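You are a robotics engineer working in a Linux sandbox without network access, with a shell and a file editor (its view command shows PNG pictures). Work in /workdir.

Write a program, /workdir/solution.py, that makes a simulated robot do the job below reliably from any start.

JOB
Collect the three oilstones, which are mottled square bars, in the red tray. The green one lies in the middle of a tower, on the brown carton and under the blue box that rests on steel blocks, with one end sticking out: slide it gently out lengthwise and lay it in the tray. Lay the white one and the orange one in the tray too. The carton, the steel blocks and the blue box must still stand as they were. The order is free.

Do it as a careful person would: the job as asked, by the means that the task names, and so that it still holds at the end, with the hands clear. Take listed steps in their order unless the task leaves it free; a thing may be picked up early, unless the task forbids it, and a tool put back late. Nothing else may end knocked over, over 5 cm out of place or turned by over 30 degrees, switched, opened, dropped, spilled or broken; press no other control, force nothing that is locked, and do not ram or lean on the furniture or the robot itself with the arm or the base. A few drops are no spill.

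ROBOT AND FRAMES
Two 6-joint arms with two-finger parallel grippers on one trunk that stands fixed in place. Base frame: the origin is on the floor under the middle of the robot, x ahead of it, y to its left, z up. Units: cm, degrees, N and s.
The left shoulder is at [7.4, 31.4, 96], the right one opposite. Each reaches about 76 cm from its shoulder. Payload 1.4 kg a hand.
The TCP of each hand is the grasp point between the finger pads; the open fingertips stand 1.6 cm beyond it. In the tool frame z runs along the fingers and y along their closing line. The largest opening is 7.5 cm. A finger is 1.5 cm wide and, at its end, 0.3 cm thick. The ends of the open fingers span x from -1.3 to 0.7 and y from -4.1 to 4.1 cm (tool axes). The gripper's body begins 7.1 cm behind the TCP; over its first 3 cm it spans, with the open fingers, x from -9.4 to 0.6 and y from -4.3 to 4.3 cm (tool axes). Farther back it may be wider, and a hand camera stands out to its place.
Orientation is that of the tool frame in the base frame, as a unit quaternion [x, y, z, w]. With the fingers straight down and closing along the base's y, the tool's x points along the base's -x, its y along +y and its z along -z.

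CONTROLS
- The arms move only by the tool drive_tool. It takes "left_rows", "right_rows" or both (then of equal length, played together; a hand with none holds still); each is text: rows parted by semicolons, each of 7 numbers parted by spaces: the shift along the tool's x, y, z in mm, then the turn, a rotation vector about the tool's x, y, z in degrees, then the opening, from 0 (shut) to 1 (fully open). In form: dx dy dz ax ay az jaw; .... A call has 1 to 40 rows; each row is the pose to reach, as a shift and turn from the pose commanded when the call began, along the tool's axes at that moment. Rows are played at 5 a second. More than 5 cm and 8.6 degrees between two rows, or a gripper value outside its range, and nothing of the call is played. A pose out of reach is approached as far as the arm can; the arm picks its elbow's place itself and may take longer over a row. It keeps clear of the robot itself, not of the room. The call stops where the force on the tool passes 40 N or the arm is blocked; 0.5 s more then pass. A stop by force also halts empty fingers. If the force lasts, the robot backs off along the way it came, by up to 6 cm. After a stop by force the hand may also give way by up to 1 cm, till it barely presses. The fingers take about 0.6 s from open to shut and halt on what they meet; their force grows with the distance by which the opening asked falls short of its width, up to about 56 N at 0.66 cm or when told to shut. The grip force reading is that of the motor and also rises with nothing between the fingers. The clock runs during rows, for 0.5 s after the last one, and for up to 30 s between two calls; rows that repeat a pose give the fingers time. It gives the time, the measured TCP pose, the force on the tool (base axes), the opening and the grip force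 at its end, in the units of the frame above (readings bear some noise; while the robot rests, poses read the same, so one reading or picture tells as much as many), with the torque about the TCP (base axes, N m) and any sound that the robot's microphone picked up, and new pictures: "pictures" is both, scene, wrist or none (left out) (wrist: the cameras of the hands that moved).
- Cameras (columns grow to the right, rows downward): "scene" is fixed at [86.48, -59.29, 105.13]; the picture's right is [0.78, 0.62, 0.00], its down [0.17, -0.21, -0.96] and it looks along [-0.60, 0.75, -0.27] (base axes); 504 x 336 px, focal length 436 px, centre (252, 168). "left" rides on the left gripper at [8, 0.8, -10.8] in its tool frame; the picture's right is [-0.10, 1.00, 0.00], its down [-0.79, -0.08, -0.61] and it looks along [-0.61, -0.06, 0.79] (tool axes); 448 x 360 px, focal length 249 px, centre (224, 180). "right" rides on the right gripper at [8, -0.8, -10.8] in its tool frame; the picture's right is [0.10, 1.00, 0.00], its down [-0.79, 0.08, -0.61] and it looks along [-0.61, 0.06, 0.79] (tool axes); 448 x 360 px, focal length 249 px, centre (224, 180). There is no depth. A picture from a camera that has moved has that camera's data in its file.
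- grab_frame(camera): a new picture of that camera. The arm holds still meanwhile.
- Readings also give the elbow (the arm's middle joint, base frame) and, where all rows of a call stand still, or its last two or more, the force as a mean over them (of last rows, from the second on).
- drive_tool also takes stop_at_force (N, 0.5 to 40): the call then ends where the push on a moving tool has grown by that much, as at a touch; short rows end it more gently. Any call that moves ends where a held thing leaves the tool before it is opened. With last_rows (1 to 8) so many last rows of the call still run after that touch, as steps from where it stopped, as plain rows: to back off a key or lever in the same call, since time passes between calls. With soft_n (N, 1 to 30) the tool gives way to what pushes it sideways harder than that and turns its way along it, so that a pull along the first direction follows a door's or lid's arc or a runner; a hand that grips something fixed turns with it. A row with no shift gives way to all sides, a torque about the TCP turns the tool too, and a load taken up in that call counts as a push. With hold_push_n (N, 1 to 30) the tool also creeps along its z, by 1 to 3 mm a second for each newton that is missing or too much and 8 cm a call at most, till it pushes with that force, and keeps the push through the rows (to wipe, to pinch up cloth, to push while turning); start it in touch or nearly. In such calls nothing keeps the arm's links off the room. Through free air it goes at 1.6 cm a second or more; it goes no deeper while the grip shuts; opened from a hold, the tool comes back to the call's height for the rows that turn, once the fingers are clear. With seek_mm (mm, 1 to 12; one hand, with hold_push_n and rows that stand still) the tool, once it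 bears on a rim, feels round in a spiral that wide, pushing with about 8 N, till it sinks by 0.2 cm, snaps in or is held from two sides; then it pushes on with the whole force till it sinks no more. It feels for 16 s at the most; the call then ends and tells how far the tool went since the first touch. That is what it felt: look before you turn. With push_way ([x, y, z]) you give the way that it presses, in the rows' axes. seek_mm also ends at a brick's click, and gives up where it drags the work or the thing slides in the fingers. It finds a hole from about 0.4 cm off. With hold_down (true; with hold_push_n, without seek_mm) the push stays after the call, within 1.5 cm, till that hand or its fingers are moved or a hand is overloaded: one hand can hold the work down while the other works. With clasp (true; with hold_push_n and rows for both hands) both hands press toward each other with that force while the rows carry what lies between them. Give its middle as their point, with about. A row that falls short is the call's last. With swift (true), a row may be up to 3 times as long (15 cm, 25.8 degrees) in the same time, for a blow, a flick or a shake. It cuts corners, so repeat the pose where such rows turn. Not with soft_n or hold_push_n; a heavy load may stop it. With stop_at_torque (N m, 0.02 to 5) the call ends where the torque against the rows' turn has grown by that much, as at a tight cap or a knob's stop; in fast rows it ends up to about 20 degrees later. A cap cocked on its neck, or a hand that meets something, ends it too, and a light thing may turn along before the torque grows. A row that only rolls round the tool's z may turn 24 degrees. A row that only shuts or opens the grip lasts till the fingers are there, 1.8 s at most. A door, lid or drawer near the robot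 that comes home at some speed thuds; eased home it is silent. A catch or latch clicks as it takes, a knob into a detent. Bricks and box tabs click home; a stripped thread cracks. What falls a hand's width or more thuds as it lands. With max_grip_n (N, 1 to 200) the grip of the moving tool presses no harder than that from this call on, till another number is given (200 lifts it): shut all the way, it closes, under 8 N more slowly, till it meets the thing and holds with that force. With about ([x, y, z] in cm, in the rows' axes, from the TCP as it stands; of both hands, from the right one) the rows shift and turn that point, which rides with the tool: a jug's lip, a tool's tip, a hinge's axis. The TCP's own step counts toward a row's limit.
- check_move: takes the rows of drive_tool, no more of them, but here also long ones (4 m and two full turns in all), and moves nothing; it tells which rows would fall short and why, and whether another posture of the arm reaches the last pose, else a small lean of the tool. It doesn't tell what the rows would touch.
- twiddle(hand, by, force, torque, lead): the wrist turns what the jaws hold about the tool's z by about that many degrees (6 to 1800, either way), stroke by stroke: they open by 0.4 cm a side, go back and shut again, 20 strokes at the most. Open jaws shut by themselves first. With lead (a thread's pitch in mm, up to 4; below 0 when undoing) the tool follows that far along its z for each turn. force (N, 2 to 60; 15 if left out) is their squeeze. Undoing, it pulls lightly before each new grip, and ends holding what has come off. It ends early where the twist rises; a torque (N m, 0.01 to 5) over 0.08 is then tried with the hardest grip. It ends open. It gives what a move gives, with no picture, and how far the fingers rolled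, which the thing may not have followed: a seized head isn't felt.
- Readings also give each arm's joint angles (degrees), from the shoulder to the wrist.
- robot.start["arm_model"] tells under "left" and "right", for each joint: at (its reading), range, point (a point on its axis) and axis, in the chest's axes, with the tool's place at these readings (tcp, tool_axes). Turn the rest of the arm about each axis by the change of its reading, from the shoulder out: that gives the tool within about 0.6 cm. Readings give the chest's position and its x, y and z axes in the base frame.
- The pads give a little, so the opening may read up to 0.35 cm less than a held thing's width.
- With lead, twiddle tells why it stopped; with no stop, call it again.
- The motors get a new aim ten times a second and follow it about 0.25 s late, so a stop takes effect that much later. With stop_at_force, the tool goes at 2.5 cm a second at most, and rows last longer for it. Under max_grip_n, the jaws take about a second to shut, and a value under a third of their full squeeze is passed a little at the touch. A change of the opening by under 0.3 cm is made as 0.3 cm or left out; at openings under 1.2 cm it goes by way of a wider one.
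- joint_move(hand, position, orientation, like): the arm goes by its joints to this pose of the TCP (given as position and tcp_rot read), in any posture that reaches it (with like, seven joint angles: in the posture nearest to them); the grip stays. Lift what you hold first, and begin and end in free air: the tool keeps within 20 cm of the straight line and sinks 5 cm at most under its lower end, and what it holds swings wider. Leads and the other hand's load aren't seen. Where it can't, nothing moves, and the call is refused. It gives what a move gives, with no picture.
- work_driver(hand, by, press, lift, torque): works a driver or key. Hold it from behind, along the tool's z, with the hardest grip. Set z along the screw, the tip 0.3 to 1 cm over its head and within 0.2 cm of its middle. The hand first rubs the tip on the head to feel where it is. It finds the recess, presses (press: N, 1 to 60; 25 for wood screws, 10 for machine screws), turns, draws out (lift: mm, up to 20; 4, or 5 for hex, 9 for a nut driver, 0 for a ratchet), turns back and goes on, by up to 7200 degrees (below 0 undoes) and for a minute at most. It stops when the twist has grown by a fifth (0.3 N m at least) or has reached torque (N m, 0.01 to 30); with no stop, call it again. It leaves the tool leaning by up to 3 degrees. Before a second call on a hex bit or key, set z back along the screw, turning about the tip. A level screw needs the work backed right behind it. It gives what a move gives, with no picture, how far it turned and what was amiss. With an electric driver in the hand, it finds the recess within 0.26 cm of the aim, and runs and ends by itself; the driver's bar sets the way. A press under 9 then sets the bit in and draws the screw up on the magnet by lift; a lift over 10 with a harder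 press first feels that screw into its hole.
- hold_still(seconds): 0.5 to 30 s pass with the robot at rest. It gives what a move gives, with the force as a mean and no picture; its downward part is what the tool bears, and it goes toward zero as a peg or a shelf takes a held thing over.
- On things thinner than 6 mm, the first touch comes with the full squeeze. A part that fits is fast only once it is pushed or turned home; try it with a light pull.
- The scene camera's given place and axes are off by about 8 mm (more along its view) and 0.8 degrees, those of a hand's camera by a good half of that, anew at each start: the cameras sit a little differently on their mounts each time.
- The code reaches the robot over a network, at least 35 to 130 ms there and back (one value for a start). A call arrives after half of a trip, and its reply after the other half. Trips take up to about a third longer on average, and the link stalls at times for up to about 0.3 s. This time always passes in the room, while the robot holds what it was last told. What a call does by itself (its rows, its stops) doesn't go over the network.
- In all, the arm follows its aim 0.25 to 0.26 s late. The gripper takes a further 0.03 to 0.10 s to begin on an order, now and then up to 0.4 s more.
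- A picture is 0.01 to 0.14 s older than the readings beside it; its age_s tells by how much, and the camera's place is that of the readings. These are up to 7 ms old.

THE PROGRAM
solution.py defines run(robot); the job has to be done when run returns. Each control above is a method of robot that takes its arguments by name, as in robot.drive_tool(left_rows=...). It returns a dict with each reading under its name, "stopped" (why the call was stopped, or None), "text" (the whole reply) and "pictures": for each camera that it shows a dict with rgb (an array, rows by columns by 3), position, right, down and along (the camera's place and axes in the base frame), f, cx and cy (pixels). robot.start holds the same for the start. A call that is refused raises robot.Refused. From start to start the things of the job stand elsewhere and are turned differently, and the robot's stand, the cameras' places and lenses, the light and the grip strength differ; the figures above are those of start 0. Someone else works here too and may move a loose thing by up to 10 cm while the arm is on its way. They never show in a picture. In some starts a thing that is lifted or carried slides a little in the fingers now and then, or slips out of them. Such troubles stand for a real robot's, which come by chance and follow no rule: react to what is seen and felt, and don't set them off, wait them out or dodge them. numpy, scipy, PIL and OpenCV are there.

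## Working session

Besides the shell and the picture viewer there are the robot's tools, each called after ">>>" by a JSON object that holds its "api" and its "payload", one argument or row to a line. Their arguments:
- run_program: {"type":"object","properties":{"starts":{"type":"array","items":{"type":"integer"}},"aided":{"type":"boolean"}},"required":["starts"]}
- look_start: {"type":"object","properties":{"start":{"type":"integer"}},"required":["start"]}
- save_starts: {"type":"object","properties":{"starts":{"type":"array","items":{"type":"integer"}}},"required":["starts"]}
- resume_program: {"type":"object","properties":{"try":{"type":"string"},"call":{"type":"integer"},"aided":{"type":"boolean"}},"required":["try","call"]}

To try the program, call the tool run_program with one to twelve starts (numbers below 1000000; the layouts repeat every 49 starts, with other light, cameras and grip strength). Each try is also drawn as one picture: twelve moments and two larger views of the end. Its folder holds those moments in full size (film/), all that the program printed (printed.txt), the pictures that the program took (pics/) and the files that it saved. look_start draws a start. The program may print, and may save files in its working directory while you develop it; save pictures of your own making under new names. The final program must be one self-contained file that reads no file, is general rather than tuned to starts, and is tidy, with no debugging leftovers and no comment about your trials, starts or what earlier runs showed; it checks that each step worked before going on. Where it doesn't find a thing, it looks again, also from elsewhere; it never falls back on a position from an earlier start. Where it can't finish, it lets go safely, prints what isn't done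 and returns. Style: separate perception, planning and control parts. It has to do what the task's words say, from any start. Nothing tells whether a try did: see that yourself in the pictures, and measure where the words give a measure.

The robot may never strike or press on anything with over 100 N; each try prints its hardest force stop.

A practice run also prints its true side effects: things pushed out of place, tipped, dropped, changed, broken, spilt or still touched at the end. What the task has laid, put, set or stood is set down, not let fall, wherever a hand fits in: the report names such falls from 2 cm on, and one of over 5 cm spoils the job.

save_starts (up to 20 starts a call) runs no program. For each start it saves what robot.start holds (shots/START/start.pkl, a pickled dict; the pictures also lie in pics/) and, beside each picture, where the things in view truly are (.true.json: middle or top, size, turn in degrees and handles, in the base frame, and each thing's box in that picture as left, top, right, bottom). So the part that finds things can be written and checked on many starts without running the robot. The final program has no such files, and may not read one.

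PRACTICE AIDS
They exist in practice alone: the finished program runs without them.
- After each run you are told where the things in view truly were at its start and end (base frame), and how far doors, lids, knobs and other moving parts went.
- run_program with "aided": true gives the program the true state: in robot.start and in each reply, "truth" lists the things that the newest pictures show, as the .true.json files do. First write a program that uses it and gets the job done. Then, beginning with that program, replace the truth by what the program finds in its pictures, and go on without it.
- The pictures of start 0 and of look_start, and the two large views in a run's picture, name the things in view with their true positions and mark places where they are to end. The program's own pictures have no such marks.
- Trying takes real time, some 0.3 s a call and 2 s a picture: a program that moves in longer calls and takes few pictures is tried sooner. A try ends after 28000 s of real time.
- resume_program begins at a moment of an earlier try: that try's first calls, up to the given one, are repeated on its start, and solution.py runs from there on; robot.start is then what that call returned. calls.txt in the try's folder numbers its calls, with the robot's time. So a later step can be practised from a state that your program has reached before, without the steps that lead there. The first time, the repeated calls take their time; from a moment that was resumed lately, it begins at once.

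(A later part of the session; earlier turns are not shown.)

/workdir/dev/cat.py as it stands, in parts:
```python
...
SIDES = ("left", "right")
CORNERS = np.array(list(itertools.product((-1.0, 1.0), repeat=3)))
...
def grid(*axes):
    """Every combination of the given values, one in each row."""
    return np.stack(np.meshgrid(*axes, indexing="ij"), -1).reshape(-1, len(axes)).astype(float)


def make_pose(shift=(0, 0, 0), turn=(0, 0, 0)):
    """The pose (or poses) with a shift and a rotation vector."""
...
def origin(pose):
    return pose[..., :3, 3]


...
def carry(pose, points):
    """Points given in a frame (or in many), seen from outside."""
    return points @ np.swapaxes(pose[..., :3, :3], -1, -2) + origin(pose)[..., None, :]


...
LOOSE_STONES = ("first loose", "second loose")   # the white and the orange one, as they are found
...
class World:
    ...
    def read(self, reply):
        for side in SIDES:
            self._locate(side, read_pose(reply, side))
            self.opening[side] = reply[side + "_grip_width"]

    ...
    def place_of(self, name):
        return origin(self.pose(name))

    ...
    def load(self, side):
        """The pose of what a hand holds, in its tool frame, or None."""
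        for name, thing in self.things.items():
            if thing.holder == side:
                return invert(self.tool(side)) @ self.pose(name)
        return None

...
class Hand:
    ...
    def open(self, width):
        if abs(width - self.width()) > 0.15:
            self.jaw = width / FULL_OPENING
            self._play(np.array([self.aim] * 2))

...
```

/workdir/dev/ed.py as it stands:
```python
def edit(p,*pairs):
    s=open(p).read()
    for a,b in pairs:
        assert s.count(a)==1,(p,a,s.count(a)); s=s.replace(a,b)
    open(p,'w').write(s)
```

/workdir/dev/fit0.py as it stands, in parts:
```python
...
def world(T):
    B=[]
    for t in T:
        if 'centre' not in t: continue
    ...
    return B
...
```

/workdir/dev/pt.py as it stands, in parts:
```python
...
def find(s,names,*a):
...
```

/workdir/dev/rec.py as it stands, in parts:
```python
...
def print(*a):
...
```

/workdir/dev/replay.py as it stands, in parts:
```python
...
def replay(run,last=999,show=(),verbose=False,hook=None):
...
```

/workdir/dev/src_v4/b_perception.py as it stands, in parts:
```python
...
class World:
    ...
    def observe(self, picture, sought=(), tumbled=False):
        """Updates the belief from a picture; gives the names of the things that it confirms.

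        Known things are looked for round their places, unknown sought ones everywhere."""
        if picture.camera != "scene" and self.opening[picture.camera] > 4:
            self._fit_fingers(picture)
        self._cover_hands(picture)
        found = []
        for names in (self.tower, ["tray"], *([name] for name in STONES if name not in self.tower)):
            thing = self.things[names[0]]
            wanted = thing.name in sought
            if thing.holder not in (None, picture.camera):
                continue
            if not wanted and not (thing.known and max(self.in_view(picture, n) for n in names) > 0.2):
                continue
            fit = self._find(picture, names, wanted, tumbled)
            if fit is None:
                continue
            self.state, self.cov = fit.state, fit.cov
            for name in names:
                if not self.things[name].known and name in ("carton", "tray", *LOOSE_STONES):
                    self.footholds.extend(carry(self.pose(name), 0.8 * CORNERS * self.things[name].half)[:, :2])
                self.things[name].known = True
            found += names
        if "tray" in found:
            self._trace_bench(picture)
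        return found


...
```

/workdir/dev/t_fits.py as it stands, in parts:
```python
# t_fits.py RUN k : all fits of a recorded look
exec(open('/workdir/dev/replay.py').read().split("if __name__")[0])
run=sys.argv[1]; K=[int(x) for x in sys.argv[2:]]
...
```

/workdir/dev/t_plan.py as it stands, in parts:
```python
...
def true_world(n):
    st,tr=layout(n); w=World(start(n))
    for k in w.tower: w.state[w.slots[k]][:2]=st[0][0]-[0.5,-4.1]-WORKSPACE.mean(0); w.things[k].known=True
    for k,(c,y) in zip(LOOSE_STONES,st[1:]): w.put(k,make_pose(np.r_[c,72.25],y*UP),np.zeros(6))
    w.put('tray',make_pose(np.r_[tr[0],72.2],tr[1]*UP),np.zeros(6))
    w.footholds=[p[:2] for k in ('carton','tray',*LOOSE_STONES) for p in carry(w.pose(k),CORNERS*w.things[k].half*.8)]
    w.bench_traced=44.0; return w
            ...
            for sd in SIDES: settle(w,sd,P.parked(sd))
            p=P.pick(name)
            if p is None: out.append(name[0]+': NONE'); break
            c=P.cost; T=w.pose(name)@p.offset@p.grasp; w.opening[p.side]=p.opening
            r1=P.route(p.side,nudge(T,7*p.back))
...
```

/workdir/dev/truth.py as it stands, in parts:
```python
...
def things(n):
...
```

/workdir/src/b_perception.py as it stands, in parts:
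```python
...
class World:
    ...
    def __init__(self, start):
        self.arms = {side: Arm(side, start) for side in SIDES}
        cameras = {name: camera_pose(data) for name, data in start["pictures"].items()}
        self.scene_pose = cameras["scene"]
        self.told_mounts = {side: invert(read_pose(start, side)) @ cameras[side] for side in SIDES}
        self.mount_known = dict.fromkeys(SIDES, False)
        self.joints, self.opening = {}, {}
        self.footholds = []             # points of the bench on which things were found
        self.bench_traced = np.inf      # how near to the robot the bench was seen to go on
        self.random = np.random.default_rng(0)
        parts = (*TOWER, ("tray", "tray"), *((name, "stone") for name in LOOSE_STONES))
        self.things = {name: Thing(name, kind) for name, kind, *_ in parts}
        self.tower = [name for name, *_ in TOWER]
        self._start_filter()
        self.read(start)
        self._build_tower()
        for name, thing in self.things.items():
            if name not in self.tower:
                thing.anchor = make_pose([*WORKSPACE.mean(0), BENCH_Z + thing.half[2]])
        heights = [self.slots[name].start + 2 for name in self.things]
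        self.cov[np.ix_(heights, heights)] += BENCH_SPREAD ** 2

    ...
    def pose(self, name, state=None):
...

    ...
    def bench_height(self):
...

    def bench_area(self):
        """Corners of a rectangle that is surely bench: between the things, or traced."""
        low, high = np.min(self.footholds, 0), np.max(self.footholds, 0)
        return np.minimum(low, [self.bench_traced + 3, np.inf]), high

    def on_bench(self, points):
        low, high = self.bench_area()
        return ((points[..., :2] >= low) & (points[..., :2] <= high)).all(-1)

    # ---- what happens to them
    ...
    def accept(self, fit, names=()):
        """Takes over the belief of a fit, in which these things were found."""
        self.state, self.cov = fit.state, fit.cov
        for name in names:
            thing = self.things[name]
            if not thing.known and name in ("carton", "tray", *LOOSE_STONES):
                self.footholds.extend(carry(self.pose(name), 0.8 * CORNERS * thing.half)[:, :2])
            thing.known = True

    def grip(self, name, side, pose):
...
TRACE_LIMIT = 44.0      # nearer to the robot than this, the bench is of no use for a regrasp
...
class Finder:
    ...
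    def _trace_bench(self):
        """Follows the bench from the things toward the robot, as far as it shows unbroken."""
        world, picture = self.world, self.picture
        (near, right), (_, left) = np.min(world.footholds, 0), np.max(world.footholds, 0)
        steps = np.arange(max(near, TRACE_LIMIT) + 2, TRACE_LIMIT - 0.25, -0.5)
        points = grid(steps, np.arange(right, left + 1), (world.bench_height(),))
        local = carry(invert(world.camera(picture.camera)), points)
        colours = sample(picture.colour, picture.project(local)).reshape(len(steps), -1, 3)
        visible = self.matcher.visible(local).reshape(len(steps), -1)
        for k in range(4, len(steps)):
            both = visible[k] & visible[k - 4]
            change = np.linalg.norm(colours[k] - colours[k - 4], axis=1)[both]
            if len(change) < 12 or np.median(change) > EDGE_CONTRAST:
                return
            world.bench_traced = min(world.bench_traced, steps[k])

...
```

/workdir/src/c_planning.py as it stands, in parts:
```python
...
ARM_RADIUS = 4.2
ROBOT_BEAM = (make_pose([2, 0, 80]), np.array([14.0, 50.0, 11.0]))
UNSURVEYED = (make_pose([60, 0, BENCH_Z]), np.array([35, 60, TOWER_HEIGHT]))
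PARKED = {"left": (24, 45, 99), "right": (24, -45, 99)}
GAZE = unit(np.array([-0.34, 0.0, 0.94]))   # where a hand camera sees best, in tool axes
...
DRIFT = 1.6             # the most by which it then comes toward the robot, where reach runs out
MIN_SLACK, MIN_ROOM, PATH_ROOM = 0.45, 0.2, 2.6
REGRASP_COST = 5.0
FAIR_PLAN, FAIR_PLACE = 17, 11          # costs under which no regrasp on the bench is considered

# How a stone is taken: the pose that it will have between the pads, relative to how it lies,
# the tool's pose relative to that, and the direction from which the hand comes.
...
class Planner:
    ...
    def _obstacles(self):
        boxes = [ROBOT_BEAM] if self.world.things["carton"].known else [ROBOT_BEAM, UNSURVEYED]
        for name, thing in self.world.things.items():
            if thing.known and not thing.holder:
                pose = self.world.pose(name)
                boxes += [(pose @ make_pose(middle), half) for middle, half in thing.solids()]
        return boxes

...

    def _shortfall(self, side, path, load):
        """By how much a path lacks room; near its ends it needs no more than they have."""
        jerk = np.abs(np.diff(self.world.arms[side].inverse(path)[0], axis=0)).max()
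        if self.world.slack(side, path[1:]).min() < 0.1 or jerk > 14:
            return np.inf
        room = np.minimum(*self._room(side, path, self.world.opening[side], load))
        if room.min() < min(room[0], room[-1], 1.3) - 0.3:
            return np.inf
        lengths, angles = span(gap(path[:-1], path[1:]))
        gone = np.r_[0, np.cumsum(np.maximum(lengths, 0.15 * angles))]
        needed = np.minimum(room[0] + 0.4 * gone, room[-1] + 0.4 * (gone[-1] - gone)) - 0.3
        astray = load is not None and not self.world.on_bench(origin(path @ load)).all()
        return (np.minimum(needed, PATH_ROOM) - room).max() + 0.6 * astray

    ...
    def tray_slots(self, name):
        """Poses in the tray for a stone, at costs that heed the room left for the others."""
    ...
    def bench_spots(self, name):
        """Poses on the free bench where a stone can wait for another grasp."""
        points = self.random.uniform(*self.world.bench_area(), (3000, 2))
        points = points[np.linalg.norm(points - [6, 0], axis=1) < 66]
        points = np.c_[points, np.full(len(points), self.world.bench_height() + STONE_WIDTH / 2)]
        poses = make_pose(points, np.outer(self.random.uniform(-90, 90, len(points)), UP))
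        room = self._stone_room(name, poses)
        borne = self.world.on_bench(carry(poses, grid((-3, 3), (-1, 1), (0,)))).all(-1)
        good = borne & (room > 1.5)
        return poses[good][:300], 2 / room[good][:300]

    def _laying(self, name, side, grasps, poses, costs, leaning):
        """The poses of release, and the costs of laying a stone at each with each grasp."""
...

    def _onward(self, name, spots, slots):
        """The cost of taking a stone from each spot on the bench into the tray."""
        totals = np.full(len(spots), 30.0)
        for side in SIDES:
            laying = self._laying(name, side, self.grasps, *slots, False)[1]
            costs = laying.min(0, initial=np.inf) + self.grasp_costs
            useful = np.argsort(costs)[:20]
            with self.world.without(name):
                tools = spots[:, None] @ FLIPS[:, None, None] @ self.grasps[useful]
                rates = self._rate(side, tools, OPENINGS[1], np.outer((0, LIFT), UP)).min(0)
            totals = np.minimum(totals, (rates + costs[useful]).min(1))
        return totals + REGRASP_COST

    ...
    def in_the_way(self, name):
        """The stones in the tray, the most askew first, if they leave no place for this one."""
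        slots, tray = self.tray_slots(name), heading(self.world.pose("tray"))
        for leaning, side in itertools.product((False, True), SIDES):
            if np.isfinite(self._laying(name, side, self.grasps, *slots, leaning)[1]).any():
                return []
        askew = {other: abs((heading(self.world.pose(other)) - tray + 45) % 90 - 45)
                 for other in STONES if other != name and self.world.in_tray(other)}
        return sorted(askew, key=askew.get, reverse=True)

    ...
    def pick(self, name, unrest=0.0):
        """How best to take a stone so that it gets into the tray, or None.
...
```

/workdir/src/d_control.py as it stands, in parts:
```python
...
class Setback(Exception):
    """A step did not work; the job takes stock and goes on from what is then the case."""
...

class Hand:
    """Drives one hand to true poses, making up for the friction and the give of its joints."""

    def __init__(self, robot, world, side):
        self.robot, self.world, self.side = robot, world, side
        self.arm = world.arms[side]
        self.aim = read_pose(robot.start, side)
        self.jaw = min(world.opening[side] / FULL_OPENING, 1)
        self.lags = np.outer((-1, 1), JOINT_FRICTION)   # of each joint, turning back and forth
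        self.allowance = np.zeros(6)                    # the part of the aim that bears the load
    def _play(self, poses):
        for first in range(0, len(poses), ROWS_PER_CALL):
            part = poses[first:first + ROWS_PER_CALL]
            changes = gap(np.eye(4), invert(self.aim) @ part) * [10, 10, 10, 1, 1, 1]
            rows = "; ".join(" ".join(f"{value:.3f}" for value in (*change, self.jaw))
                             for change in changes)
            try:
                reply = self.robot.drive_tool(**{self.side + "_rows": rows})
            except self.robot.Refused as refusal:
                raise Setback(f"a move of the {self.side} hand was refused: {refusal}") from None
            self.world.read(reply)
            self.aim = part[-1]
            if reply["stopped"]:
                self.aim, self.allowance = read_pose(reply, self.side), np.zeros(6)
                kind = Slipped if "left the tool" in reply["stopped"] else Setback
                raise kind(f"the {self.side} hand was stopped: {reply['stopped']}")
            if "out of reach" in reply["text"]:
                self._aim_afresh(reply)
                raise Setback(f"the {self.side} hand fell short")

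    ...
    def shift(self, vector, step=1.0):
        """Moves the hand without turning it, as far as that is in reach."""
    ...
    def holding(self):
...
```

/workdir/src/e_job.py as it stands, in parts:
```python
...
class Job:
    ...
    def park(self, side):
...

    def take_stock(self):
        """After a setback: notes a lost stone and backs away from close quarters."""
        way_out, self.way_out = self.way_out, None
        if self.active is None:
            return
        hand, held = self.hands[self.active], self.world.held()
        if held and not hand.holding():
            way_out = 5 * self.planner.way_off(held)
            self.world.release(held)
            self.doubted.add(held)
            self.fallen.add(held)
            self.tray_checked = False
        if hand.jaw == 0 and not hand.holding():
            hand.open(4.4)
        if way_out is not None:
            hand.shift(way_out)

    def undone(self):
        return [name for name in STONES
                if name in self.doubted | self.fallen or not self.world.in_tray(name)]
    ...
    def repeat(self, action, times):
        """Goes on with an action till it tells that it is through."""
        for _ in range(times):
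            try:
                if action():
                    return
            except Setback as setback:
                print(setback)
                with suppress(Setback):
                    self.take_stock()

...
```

```bash
cd /workdir; python3 - <<'EOF'
import pickle
S=pickle.load(open('/workdir/runs/020_start19/log.pkl','rb')); C=S[1]
for i in range(531,549):
    n,k,r=C[i]
    if n=='grab_frame': continue
    t=r['text']; j=t.find('out of reach')
    print(i+1,n,len(k.get('right_rows','').split(';')),r['right_position'],r['right_joint angles'],t[max(0,j-70):j+150].replace('\n',' ') if j>=0 else '')
print(S[0]['arm_model']['right']['range'])
EOF
cat > /tmp/t_edge.py <<'EOF'
exec(open('/workdir/dev/t_plan.py').read().split("if __name__")[0])
import re
for line in open('/tmp/plan.txt'):
    m=re.findall(r'>\((-?\d+),(-?\d+)\)',line)
    if m:
        n=int(line.split()[0]); w=true_world(n)
        print(n,m,'corner %.0f'%np.min(w.footholds,0)[0],'centre %.0f'%min(w.place_of(k)[0] for k in ('tray','carton',*LOOSE_STONES)),end=' | ')
EOF
python3 /tmp/t_edge.py | fold -w 220; ls dev/*bench* dev/*edge* 2>/dev/null
```

```text
532 drive_tool 2 [34.9, -26.58, 72.51] [15.4, 34.7, 0.0, 126.4, 20.6, 90.4, -75.1] 
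533 drive_tool 7 [34.89, -26.6, 79.22] [15.2, 23.0, 0.0, 123.5, 35.9, 90.1, -75.8] 
534 drive_tool 34 [25.83, -21.7, 104.86] [7.2, -27.4, 0.0, 112.7, 79.1, 85.2, 98.0] 
535 drive_tool 2 [25.87, -21.73, 104.95] [6.9, -27.3, 0.0, 112.5, 79.3, 84.8, 97.7] 
537 drive_tool 20 [15.55, -28.29, 98.54] [6.7, -51.7, 0.0, 132.1, 76.8, 87.8, -1.1] .1, 76.8, 87.8, -1.1] right_elbow: [-12.59, -32.2, 112.33] right hand out of reach, approached as far as the arm can: row 20 (row 20: the arm would meet the robot's body; short by 0.9 cm and 6.0 degrees) right joints all
538 joint_move 1 [15.55, -28.29, 98.56] [6.7, -51.8, 0.0, 132.0, 76.8, 87.7, -1.1] 
539 drive_tool 16 [17.34, -27.74, 97.13] [9.5, -47.0, 0.0, 134.4, 71.2, 87.5, -5.1] 4.4, 71.2, 87.5, -5.1] right_elbow: [-11.11, -32.9, 114.0] right hand out of reach, approached as far as the arm can: row 2 (row 2: the arm would meet the robot's body; short by 1.3 cm and 4.0 degrees) right joints allow
540 joint_move 1 [17.33, -27.75, 97.14] [9.6, -47.0, 0.0, 134.4, 71.3, 87.6, -5.1] 
541 drive_tool 14 [17.5, -27.74, 97.15] [9.6, -46.9, 0.0, 134.4, 70.9, 87.5, -5.4] .4, 70.9, 87.5, -5.4] right_elbow: [-11.0, -32.91, 114.01] right hand out of reach, approached as far as the arm can: row 1 (row 1: the arm would meet the robot's body; short by 1.7 cm and 5.0 degrees) right joints allow
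542 joint_move 1 [17.49, -27.75, 97.15] [9.6, -46.9, 0.0, 134.4, 70.9, 87.6, -5.4] 
543 drive_tool 15 [17.68, -27.61, 97.02] [10.5, -45.9, 0.0, 134.4, 70.4, 87.9, -5.5] 4.4, 70.4, 87.9, -5.5] right_elbow: [-10.7, -33.09, 114.4] right hand out of reach, approached as far as the arm can: row 1 (row 1: the arm would meet the robot's body; short by 1.6 cm and 5.0 degrees) right joints allow
544 joint_move 1 [17.67, -27.59, 97.02] [10.6, -45.9, 0.0, 134.4, 70.4, 87.9, -5.5] 
545 drive_tool 16 [17.73, -27.59, 96.93] [11.1, -45.3, 0.0, 134.4, 70.3, 88.2, -5.5] 4, 70.3, 88.2, -5.5] right_elbow: [-10.39, -33.21, 114.61] right hand out of reach, approached as far as the arm can: row 1 (row 1: the arm would meet the robot's body; short by 1.7 cm and 5.0 degrees) right joints allow
546 joint_move 1 [17.72, -27.58, 96.93] [11.2, -45.3, 0.0, 134.4, 70.4, 88.2, -5.5] 
547 drive_tool 16 [17.98, -27.49, 96.81] [11.7, -44.3, 0.0, 134.3, 69.8, 88.4, -5.9] 4.3, 69.8, 88.4, -5.9] right_elbow: [-10.09, -33.3, 114.9] right hand out of reach, approached as far as the arm can: row 1 (row 1: the arm would meet the robot's body; short by 1.3 cm and 4.0 degrees) right joints allow
548 joint_move 1 [17.98, -27.49, 96.81] [11.6, -44.3, 0.0, 134.3, 69.8, 88.3, -5.9] 
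549 drive_tool 12 [23.28, -45.32, 98.52] [-40.7, 2.1, 0.0, 101.6, 78.0, 91.0, -0.7] 
[[-148.0, 173.0], [-88.0, 118.0], [0.0, 0.0], [2.0, 175.0], [-88.0, 88.0], [2.0, 178.0], [-118.0, 118.0]]
1 [('39', '-35')] corner 37 centre 39 | 4 [('48', '-36')] corner 46 centre 48 | 7 [('48', '14')] corner 45 centre 47 | 8 [('46', '7')] corner 43 centre 47 | 9 [('49', '-36')] corner 47 centre 49 | 10 [('46', '7')] corner
 44 centre 48 | 13 [('42', '7')] corner 40 centre 43 | 14 [('42', '21')] corner 41 centre 49 | 17 [('47', '-23')] corner 41 centre 44 | 19 [('40', '-2')] corner 35 centre 40 | 20 [('38', '-9')] corner 34 centre 35 | 22 [
('50', '18')] corner 51 centre 55 | 26 [('50', '6')] corner 61 centre 64 | 30 [('52', '12')] corner 50 centre 52 | 34 [('49', '-31')] corner 53 centre 57 | 38 [('39', '6')] corner 36 centre 41 | 40 [('45', '5')] corner 4
1 centre 47 | 43 [('44', '-31')] corner 42 centre 47 | 44 [('50', '22')] corner 51 centre 52 | 45 [('44', '-10')] corner 38 centre 43 | 47 [('44', '12')] corner 41 centre 49 | 48 [('44', '-25')] corner 42 centre 47 | dev/t_bench.py
dev/t_edge.py
```

View /workdir/runs/020_start19/film.png

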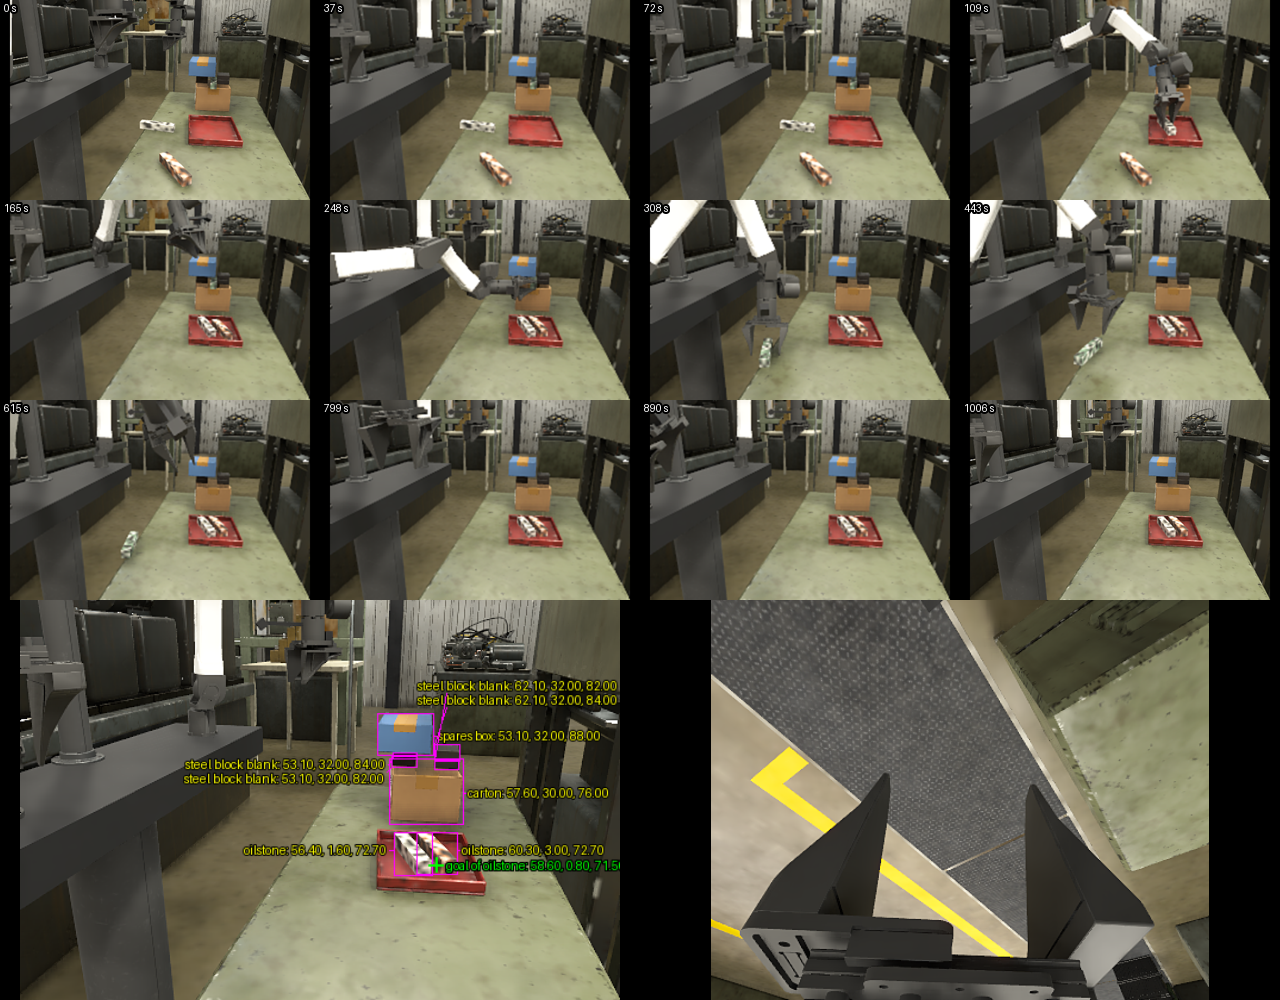

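```bash
cd /workdir && cp /tmp/plan.txt /tmp/plan_old.txt && python3 - <<'EOF'
exec(open('dev/ed.py').read())
edit('src/b_perception.py',
('''        self.footholds = []             # points of the bench on which things were found
''','''        self.footholds = {}             # the middles of things as first found: the bench bears them
'''),
('''        low, high = np.min(self.footholds, 0), np.max(self.footholds, 0)
        return np.minimum(low, [self.bench_traced + 3, np.inf]), high

    def on_bench(self, points):
        low, high = self.bench_area()
        return ((points[..., :2] >= low) & (points[..., :2] <= high)).all(-1)
''','''        points = np.array(list(self.footholds.values()))
        return np.minimum(points.min(0), [self.bench_traced + 1, np.inf]), points.max(0)
'''),
('''            thing = self.things[name]
            if not thing.known and name in ("carton", "tray", *LOOSE_STONES):
                self.footholds.extend(carry(self.pose(name), 0.8 * CORNERS * thing.half)[:, :2])
            thing.known = True
''','''            self.things[name].known = True
            if name in ("carton", "tray", *LOOSE_STONES):
                self.footholds.setdefault(name, self.place_of(name)[:2])
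'''),
('''        (near, right), (_, left) = np.min(world.footholds, 0), np.max(world.footholds, 0)
        steps = np.arange(max(near, TRACE_LIMIT) + 2, TRACE_LIMIT - 0.25, -0.5)
        points = grid(steps, np.arange(right, left + 1), (world.bench_height(),))
''','''        x, y = np.transpose(list(world.footholds.values()))
        steps = np.arange(max(x.min(), TRACE_LIMIT) + 2, TRACE_LIMIT - 0.25, -0.5)
        points = grid(steps, np.arange(y.min() - 4, y.max() + 5), (world.bench_height(),))
'''))
edit('src/c_planning.py',
('''ROBOT_BEAM = (make_pose([2, 0, 80]), np.array([14.0, 50.0, 11.0]))
''','''ROBOT_BEAM = (make_pose([2, 0, 80]), np.array([14.0, 50.0, 11.0]))
SHOULDER_HALF = np.array([5.0, 5.0, 12.0])
'''),
('''MIN_SLACK, MIN_ROOM''','''EDGE_MARGIN = 2.0       # of a waiting stone's middle from the end of what is surely bench
MIN_SLACK, MIN_ROOM'''),
('''FAIR_PLAN, FAIR_PLACE = 17, 11          # costs under which no regrasp on the bench is considered
''','''FAIR_PLAN, FAIR_PLACE = 17, 11          # costs under which no regrasp on the bench is considered
CRAMPED = 16                            # the cost of laying from which on room is made first
'''),
('''        boxes = [ROBOT_BEAM] if self.world.things["carton"].known else [ROBOT_BEAM, UNSURVEYED]
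''','''        boxes = [ROBOT_BEAM] if self.world.things["carton"].known else [ROBOT_BEAM, UNSURVEYED]
        boxes += [(make_pose(arm.base), SHOULDER_HALF) for arm in self.world.arms.values()]
'''),
('''    def _shortfall(self, side, path, load):
''','''    def _astray(self, points):
        """Whether a carried stone's way leads off the known bench farther than its ends do."""
        way = points[:, :2]
        bounds = np.vstack([*self.world.bench_area(), way[0], way[-1]])
        return ((way < bounds.min(0) - 2) | (way > bounds.max(0) + 2)).any()

    def _shortfall(self, side, path, load):
'''),
('''        astray = load is not None and not self.world.on_bench(origin(path @ load)).all()
''','''        astray = load is not None and self._astray(origin(path @ load))
'''),
('''        points = self.random.uniform(*self.world.bench_area(), (3000, 2))
        points = points[np.linalg.norm(points - [6, 0], axis=1) < 66]
''','''        low, high = self.world.bench_area()
        points = self.random.uniform(low, high, (3000, 2))
        inside = (np.minimum(points - low, high - points) > EDGE_MARGIN).all(1)
        points = points[inside & (np.linalg.norm(points - [6, 0], axis=1) < 66)]
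'''),
('''        borne = self.world.on_bench(carry(poses, grid((-3, 3), (-1, 1), (0,)))).all(-1)
        good = borne & (room > 1.5)
        return poses[good][:300], 2 / room[good][:300]
''','''        return poses[room > 1.5][:300], 2 / room[room > 1.5][:300]
'''),
('''    def _onward(self, name, spots, slots):
''','''    def _tray_costs(self, name, side, slots):
        """For each grasp, the least cost of laying a stone flat in the tray with it."""
        laying = self._laying(name, side, self.grasps, *slots, False)[1]
        return laying.min(0, initial=np.inf) + self.grasp_costs

    def _onward(self, name, spots, slots):
'''),
('''            laying = self._laying(name, side, self.grasps, *slots, False)[1]
            costs = laying.min(0, initial=np.inf) + self.grasp_costs
''','''            costs = self._tray_costs(name, side, slots)
'''),
('''        """The stones in the tray, the most askew first, if they leave no place for this one."""''',
 '''        """The stones in the tray, the most askew first, if they leave this one no fair place."""'''),
('''        for leaning, side in itertools.product((False, True), SIDES):
            if np.isfinite(self._laying(name, side, self.grasps, *slots, leaning)[1]).any():
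                return []
''','''        if any(self._tray_costs(name, side, slots).min() < CRAMPED for side in SIDES):
            return []
'''))
edit('src/d_control.py',
('''class Hand:
''','''class Blocked(Setback):
    """The arm could not get to a pose."""


class Hand:
'''),
('''raise Setback(f"the {self.side} hand fell short")''','''raise Blocked(f"the {self.side} hand fell short")'''))
edit('src/e_job.py',
('''    def take_stock(self):
        """After a setback: notes a lost stone and backs away from close quarters."""
''','''    def take_stock(self, setback):
        """Notes a lost stone, and backs away from close quarters or from what blocks the arm."""
'''),
('''            hand.shift(way_out)
''','''            hand.shift(way_out)
        if isinstance(setback, Blocked) and not hand.holding():
            self.park(self.active)
'''),
('''self.take_stock()''','''self.take_stock(setback)'''))
edit('dev/t_plan.py',('''w.footholds=[p[:2] for k in ('carton','tray',*LOOSE_STONES) for p in carry(w.pose(k),CORNERS*w.things[k].half*.8)]''','''w.footholds={k:w.place_of(k)[:2] for k in ('carton','tray',*LOOSE_STONES)}'''),
('''            p=P.pick(name)
''','''            tc=min(P._tray_costs(name,sd,P.tray_slots(name)).min() for sd in SIDES); p=P.pick(name)
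'''),('c=P.cost;','c=tc;'))
edit('dev/replay.py',('np.min(w.footholds,0)[0]','np.min(list(w.footholds.values()),0)[0]'))
EOF
./mk.sh; awk 'length>100{print FILENAME": "FNR": "length}' src/*.py; dev/plan_all.sh; grep -c " ok " /tmp/plan.txt; grep -v " ok " /tmp/plan.txt | head; grep -E '>\(|!R' /tmp/plan.txt | sed 's/ ok  / /' | cut -c1-150; echo; grep -oE ' [0-9]+( \||$)' /tmp/plan.txt | tr -d ' |' | sort -n | uniq -c | awk '{printf "%s:%s ",$2,$1}'
```

```text
49
1 15s f:R s0.0 t33>T 5 | s:R s4.0 t24>T 6 | g:R s-5.4 t-7 r-90>(42,-35) 6 | g:R s4.0 t24>T 6
4 13s f:R s5.2 t39>T 7 | s:R s2.0 t24>T 5 | g:R s-5.4 t-7 r-90>(48,-31) 4 | g:R s0.0 t24>T 4
7 13s f:L s5.2 t49 o6>T 7 | s:R s5.2 t39>T 7 | g:L s-5.4 t-13 r-90>(47,11) 7 | g:L s5.2 t44>T 7
8 12s f:R s2.0 t39>T 6 | s:R s2.0 t44>T 6 | g:L s-5.4 t-7 r-90>(47,12) 5 | g:R s2.0 t44>T 5
9 11s f:R s3.0 t49>T 6 | s:R s5.2 t39>T 6 | g:R s-5.4 t-7 r-90>(48,-15) 6 | g:R s4.0 t33>T 6
10 12s f:L s5.2 t49>T 9 | s:R s5.2 t49>T 10 | g:L s-5.6 t-22 r-90>(48,7) 7 | g:R s5.2 t49>T 7
13 12s f:L s5.2 t49>T 8 | s:R s3.0 t49>T 7 | g:L s-5.4 t-10 r-90>(46,6) 6 | g:R s2.0 t44>T 6
14 12s f:R s5.2 t49>T 4 | s:R s5.2 t44 g-30>T 5 | g:L s-5.4 t-10 r-90>(48,11) 5 | g:L s4.0 t12>T 5
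17 12s f:R s2.0 t44 r-11 g16>T 7 | s:R s0.0 t33>T 6 | g:R s-5.4 t-13 r-90>(48,-19) 5 | g:R s4.0 t33>T 5
19 18s f:R s2.0 t33>T 6 | s:R s2.0 t39>T 6 | g:R s-5.4 t-7 r-90>(42,-7) 5 | g:L s2.0 t33>T 5
20 20s f:R s2.0 t33>T 5 | s:R s2.0 t24 o6>T 6 | g:R s-5.4 t-7 r-90>(38,-11) 6 | g:L s4.0 t24>T 6
22 10s f:L s5.2 t49>T 8 | s:R s5.2 t49>T 9 | g:L s-5.4 t-7 r-90>(48,21) 7 | g:R s5.2 t49>T 7
26 10s f:L s5.2 t49 r20 o6>T 8 | s:R s4.0 t44 g30>T 8 | g:L s-5.4 t-4 r-90>(48,11) 8 | g:R s5.2 t44>T 8
30 11s f:R s3.0 t49>T 8 | s:R s3.0 t49>T 7 | g:L s-5.4 t-7 r-90>(48,11) 6 | g:R s2.0 t39>T 6
34 9s f:R s3.0 t49>T 6 | s:R s5.2 t39>T 6 | g:R s-5.4 t-7 r-90>(48,-34) 6 | g:R s5.2 t39>T 6
38 18s f:R s2.0 t12>T 5 | s:R s2.0 t12>T 5 | g:L s-4.0 t-0>(43,6) 5 | g:R s0.0 t24>T 5
40 15s f:R s2.0 t33>T 4 | s:R s0.0 t12>T 5 | g:L s-4.0 t-0>(48,5) 5 | g:R s2.0 t24>T 5
43 12s f:R s5.2 t49>T 6 | s:R s2.0 t24>T 6 | g:R s-5.4 t-7 r-90>(47,-26) 5 | g:R s2.0 t24>T 5
44 14s f:L s2.0 t39 r20 g-30 o6>T 6 | s:R s0.0 t33>T 6 | g:L s-5.4 t-13 r-90>(48,10) 5 | g:R s4.0 t33>T 5
45 12s f:L s3.0 t49>T 7 | s:R s0.0 t-26>T l25 7 | g:R s-5.6 t-22 r-90>(45,-7) 7 | g:L s5.2 t49>T 7
47 13s f:R s2.0 t39>T 4 | s:R s0.0 t-0 r20 o6>T 5 | g:L s-5.4 t-10 r-82>(48,9) 5 | g:R s4.0 t24>T 5
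48 14s f:R s5.2 t39>T 5 | s:R s4.0 t24>T 6 | g:R s-5.4 t-10 r-90>(49,-24) 6 | g:R s4.0 t24>T 6

3:1 4:29 5:65 6:46 7:18 8:7 9:2 10:1 
```

```bash
cd /workdir && cat mk.sh && wc -l src/*.py solution.py
```

```text
#!/bin/sh
cd /workdir; if [ "$1" = final ]; then cat src/*.py > solution.py; else cat src/*.py dev/rec.py > solution.py; fi; python3 -c "import solution"
   158 src/a_geometry.py
   872 src/b_perception.py
   482 src/c_planning.py
   140 src/d_control.py
   321 src/e_job.py
  2048 solution.py
  4021 total
```

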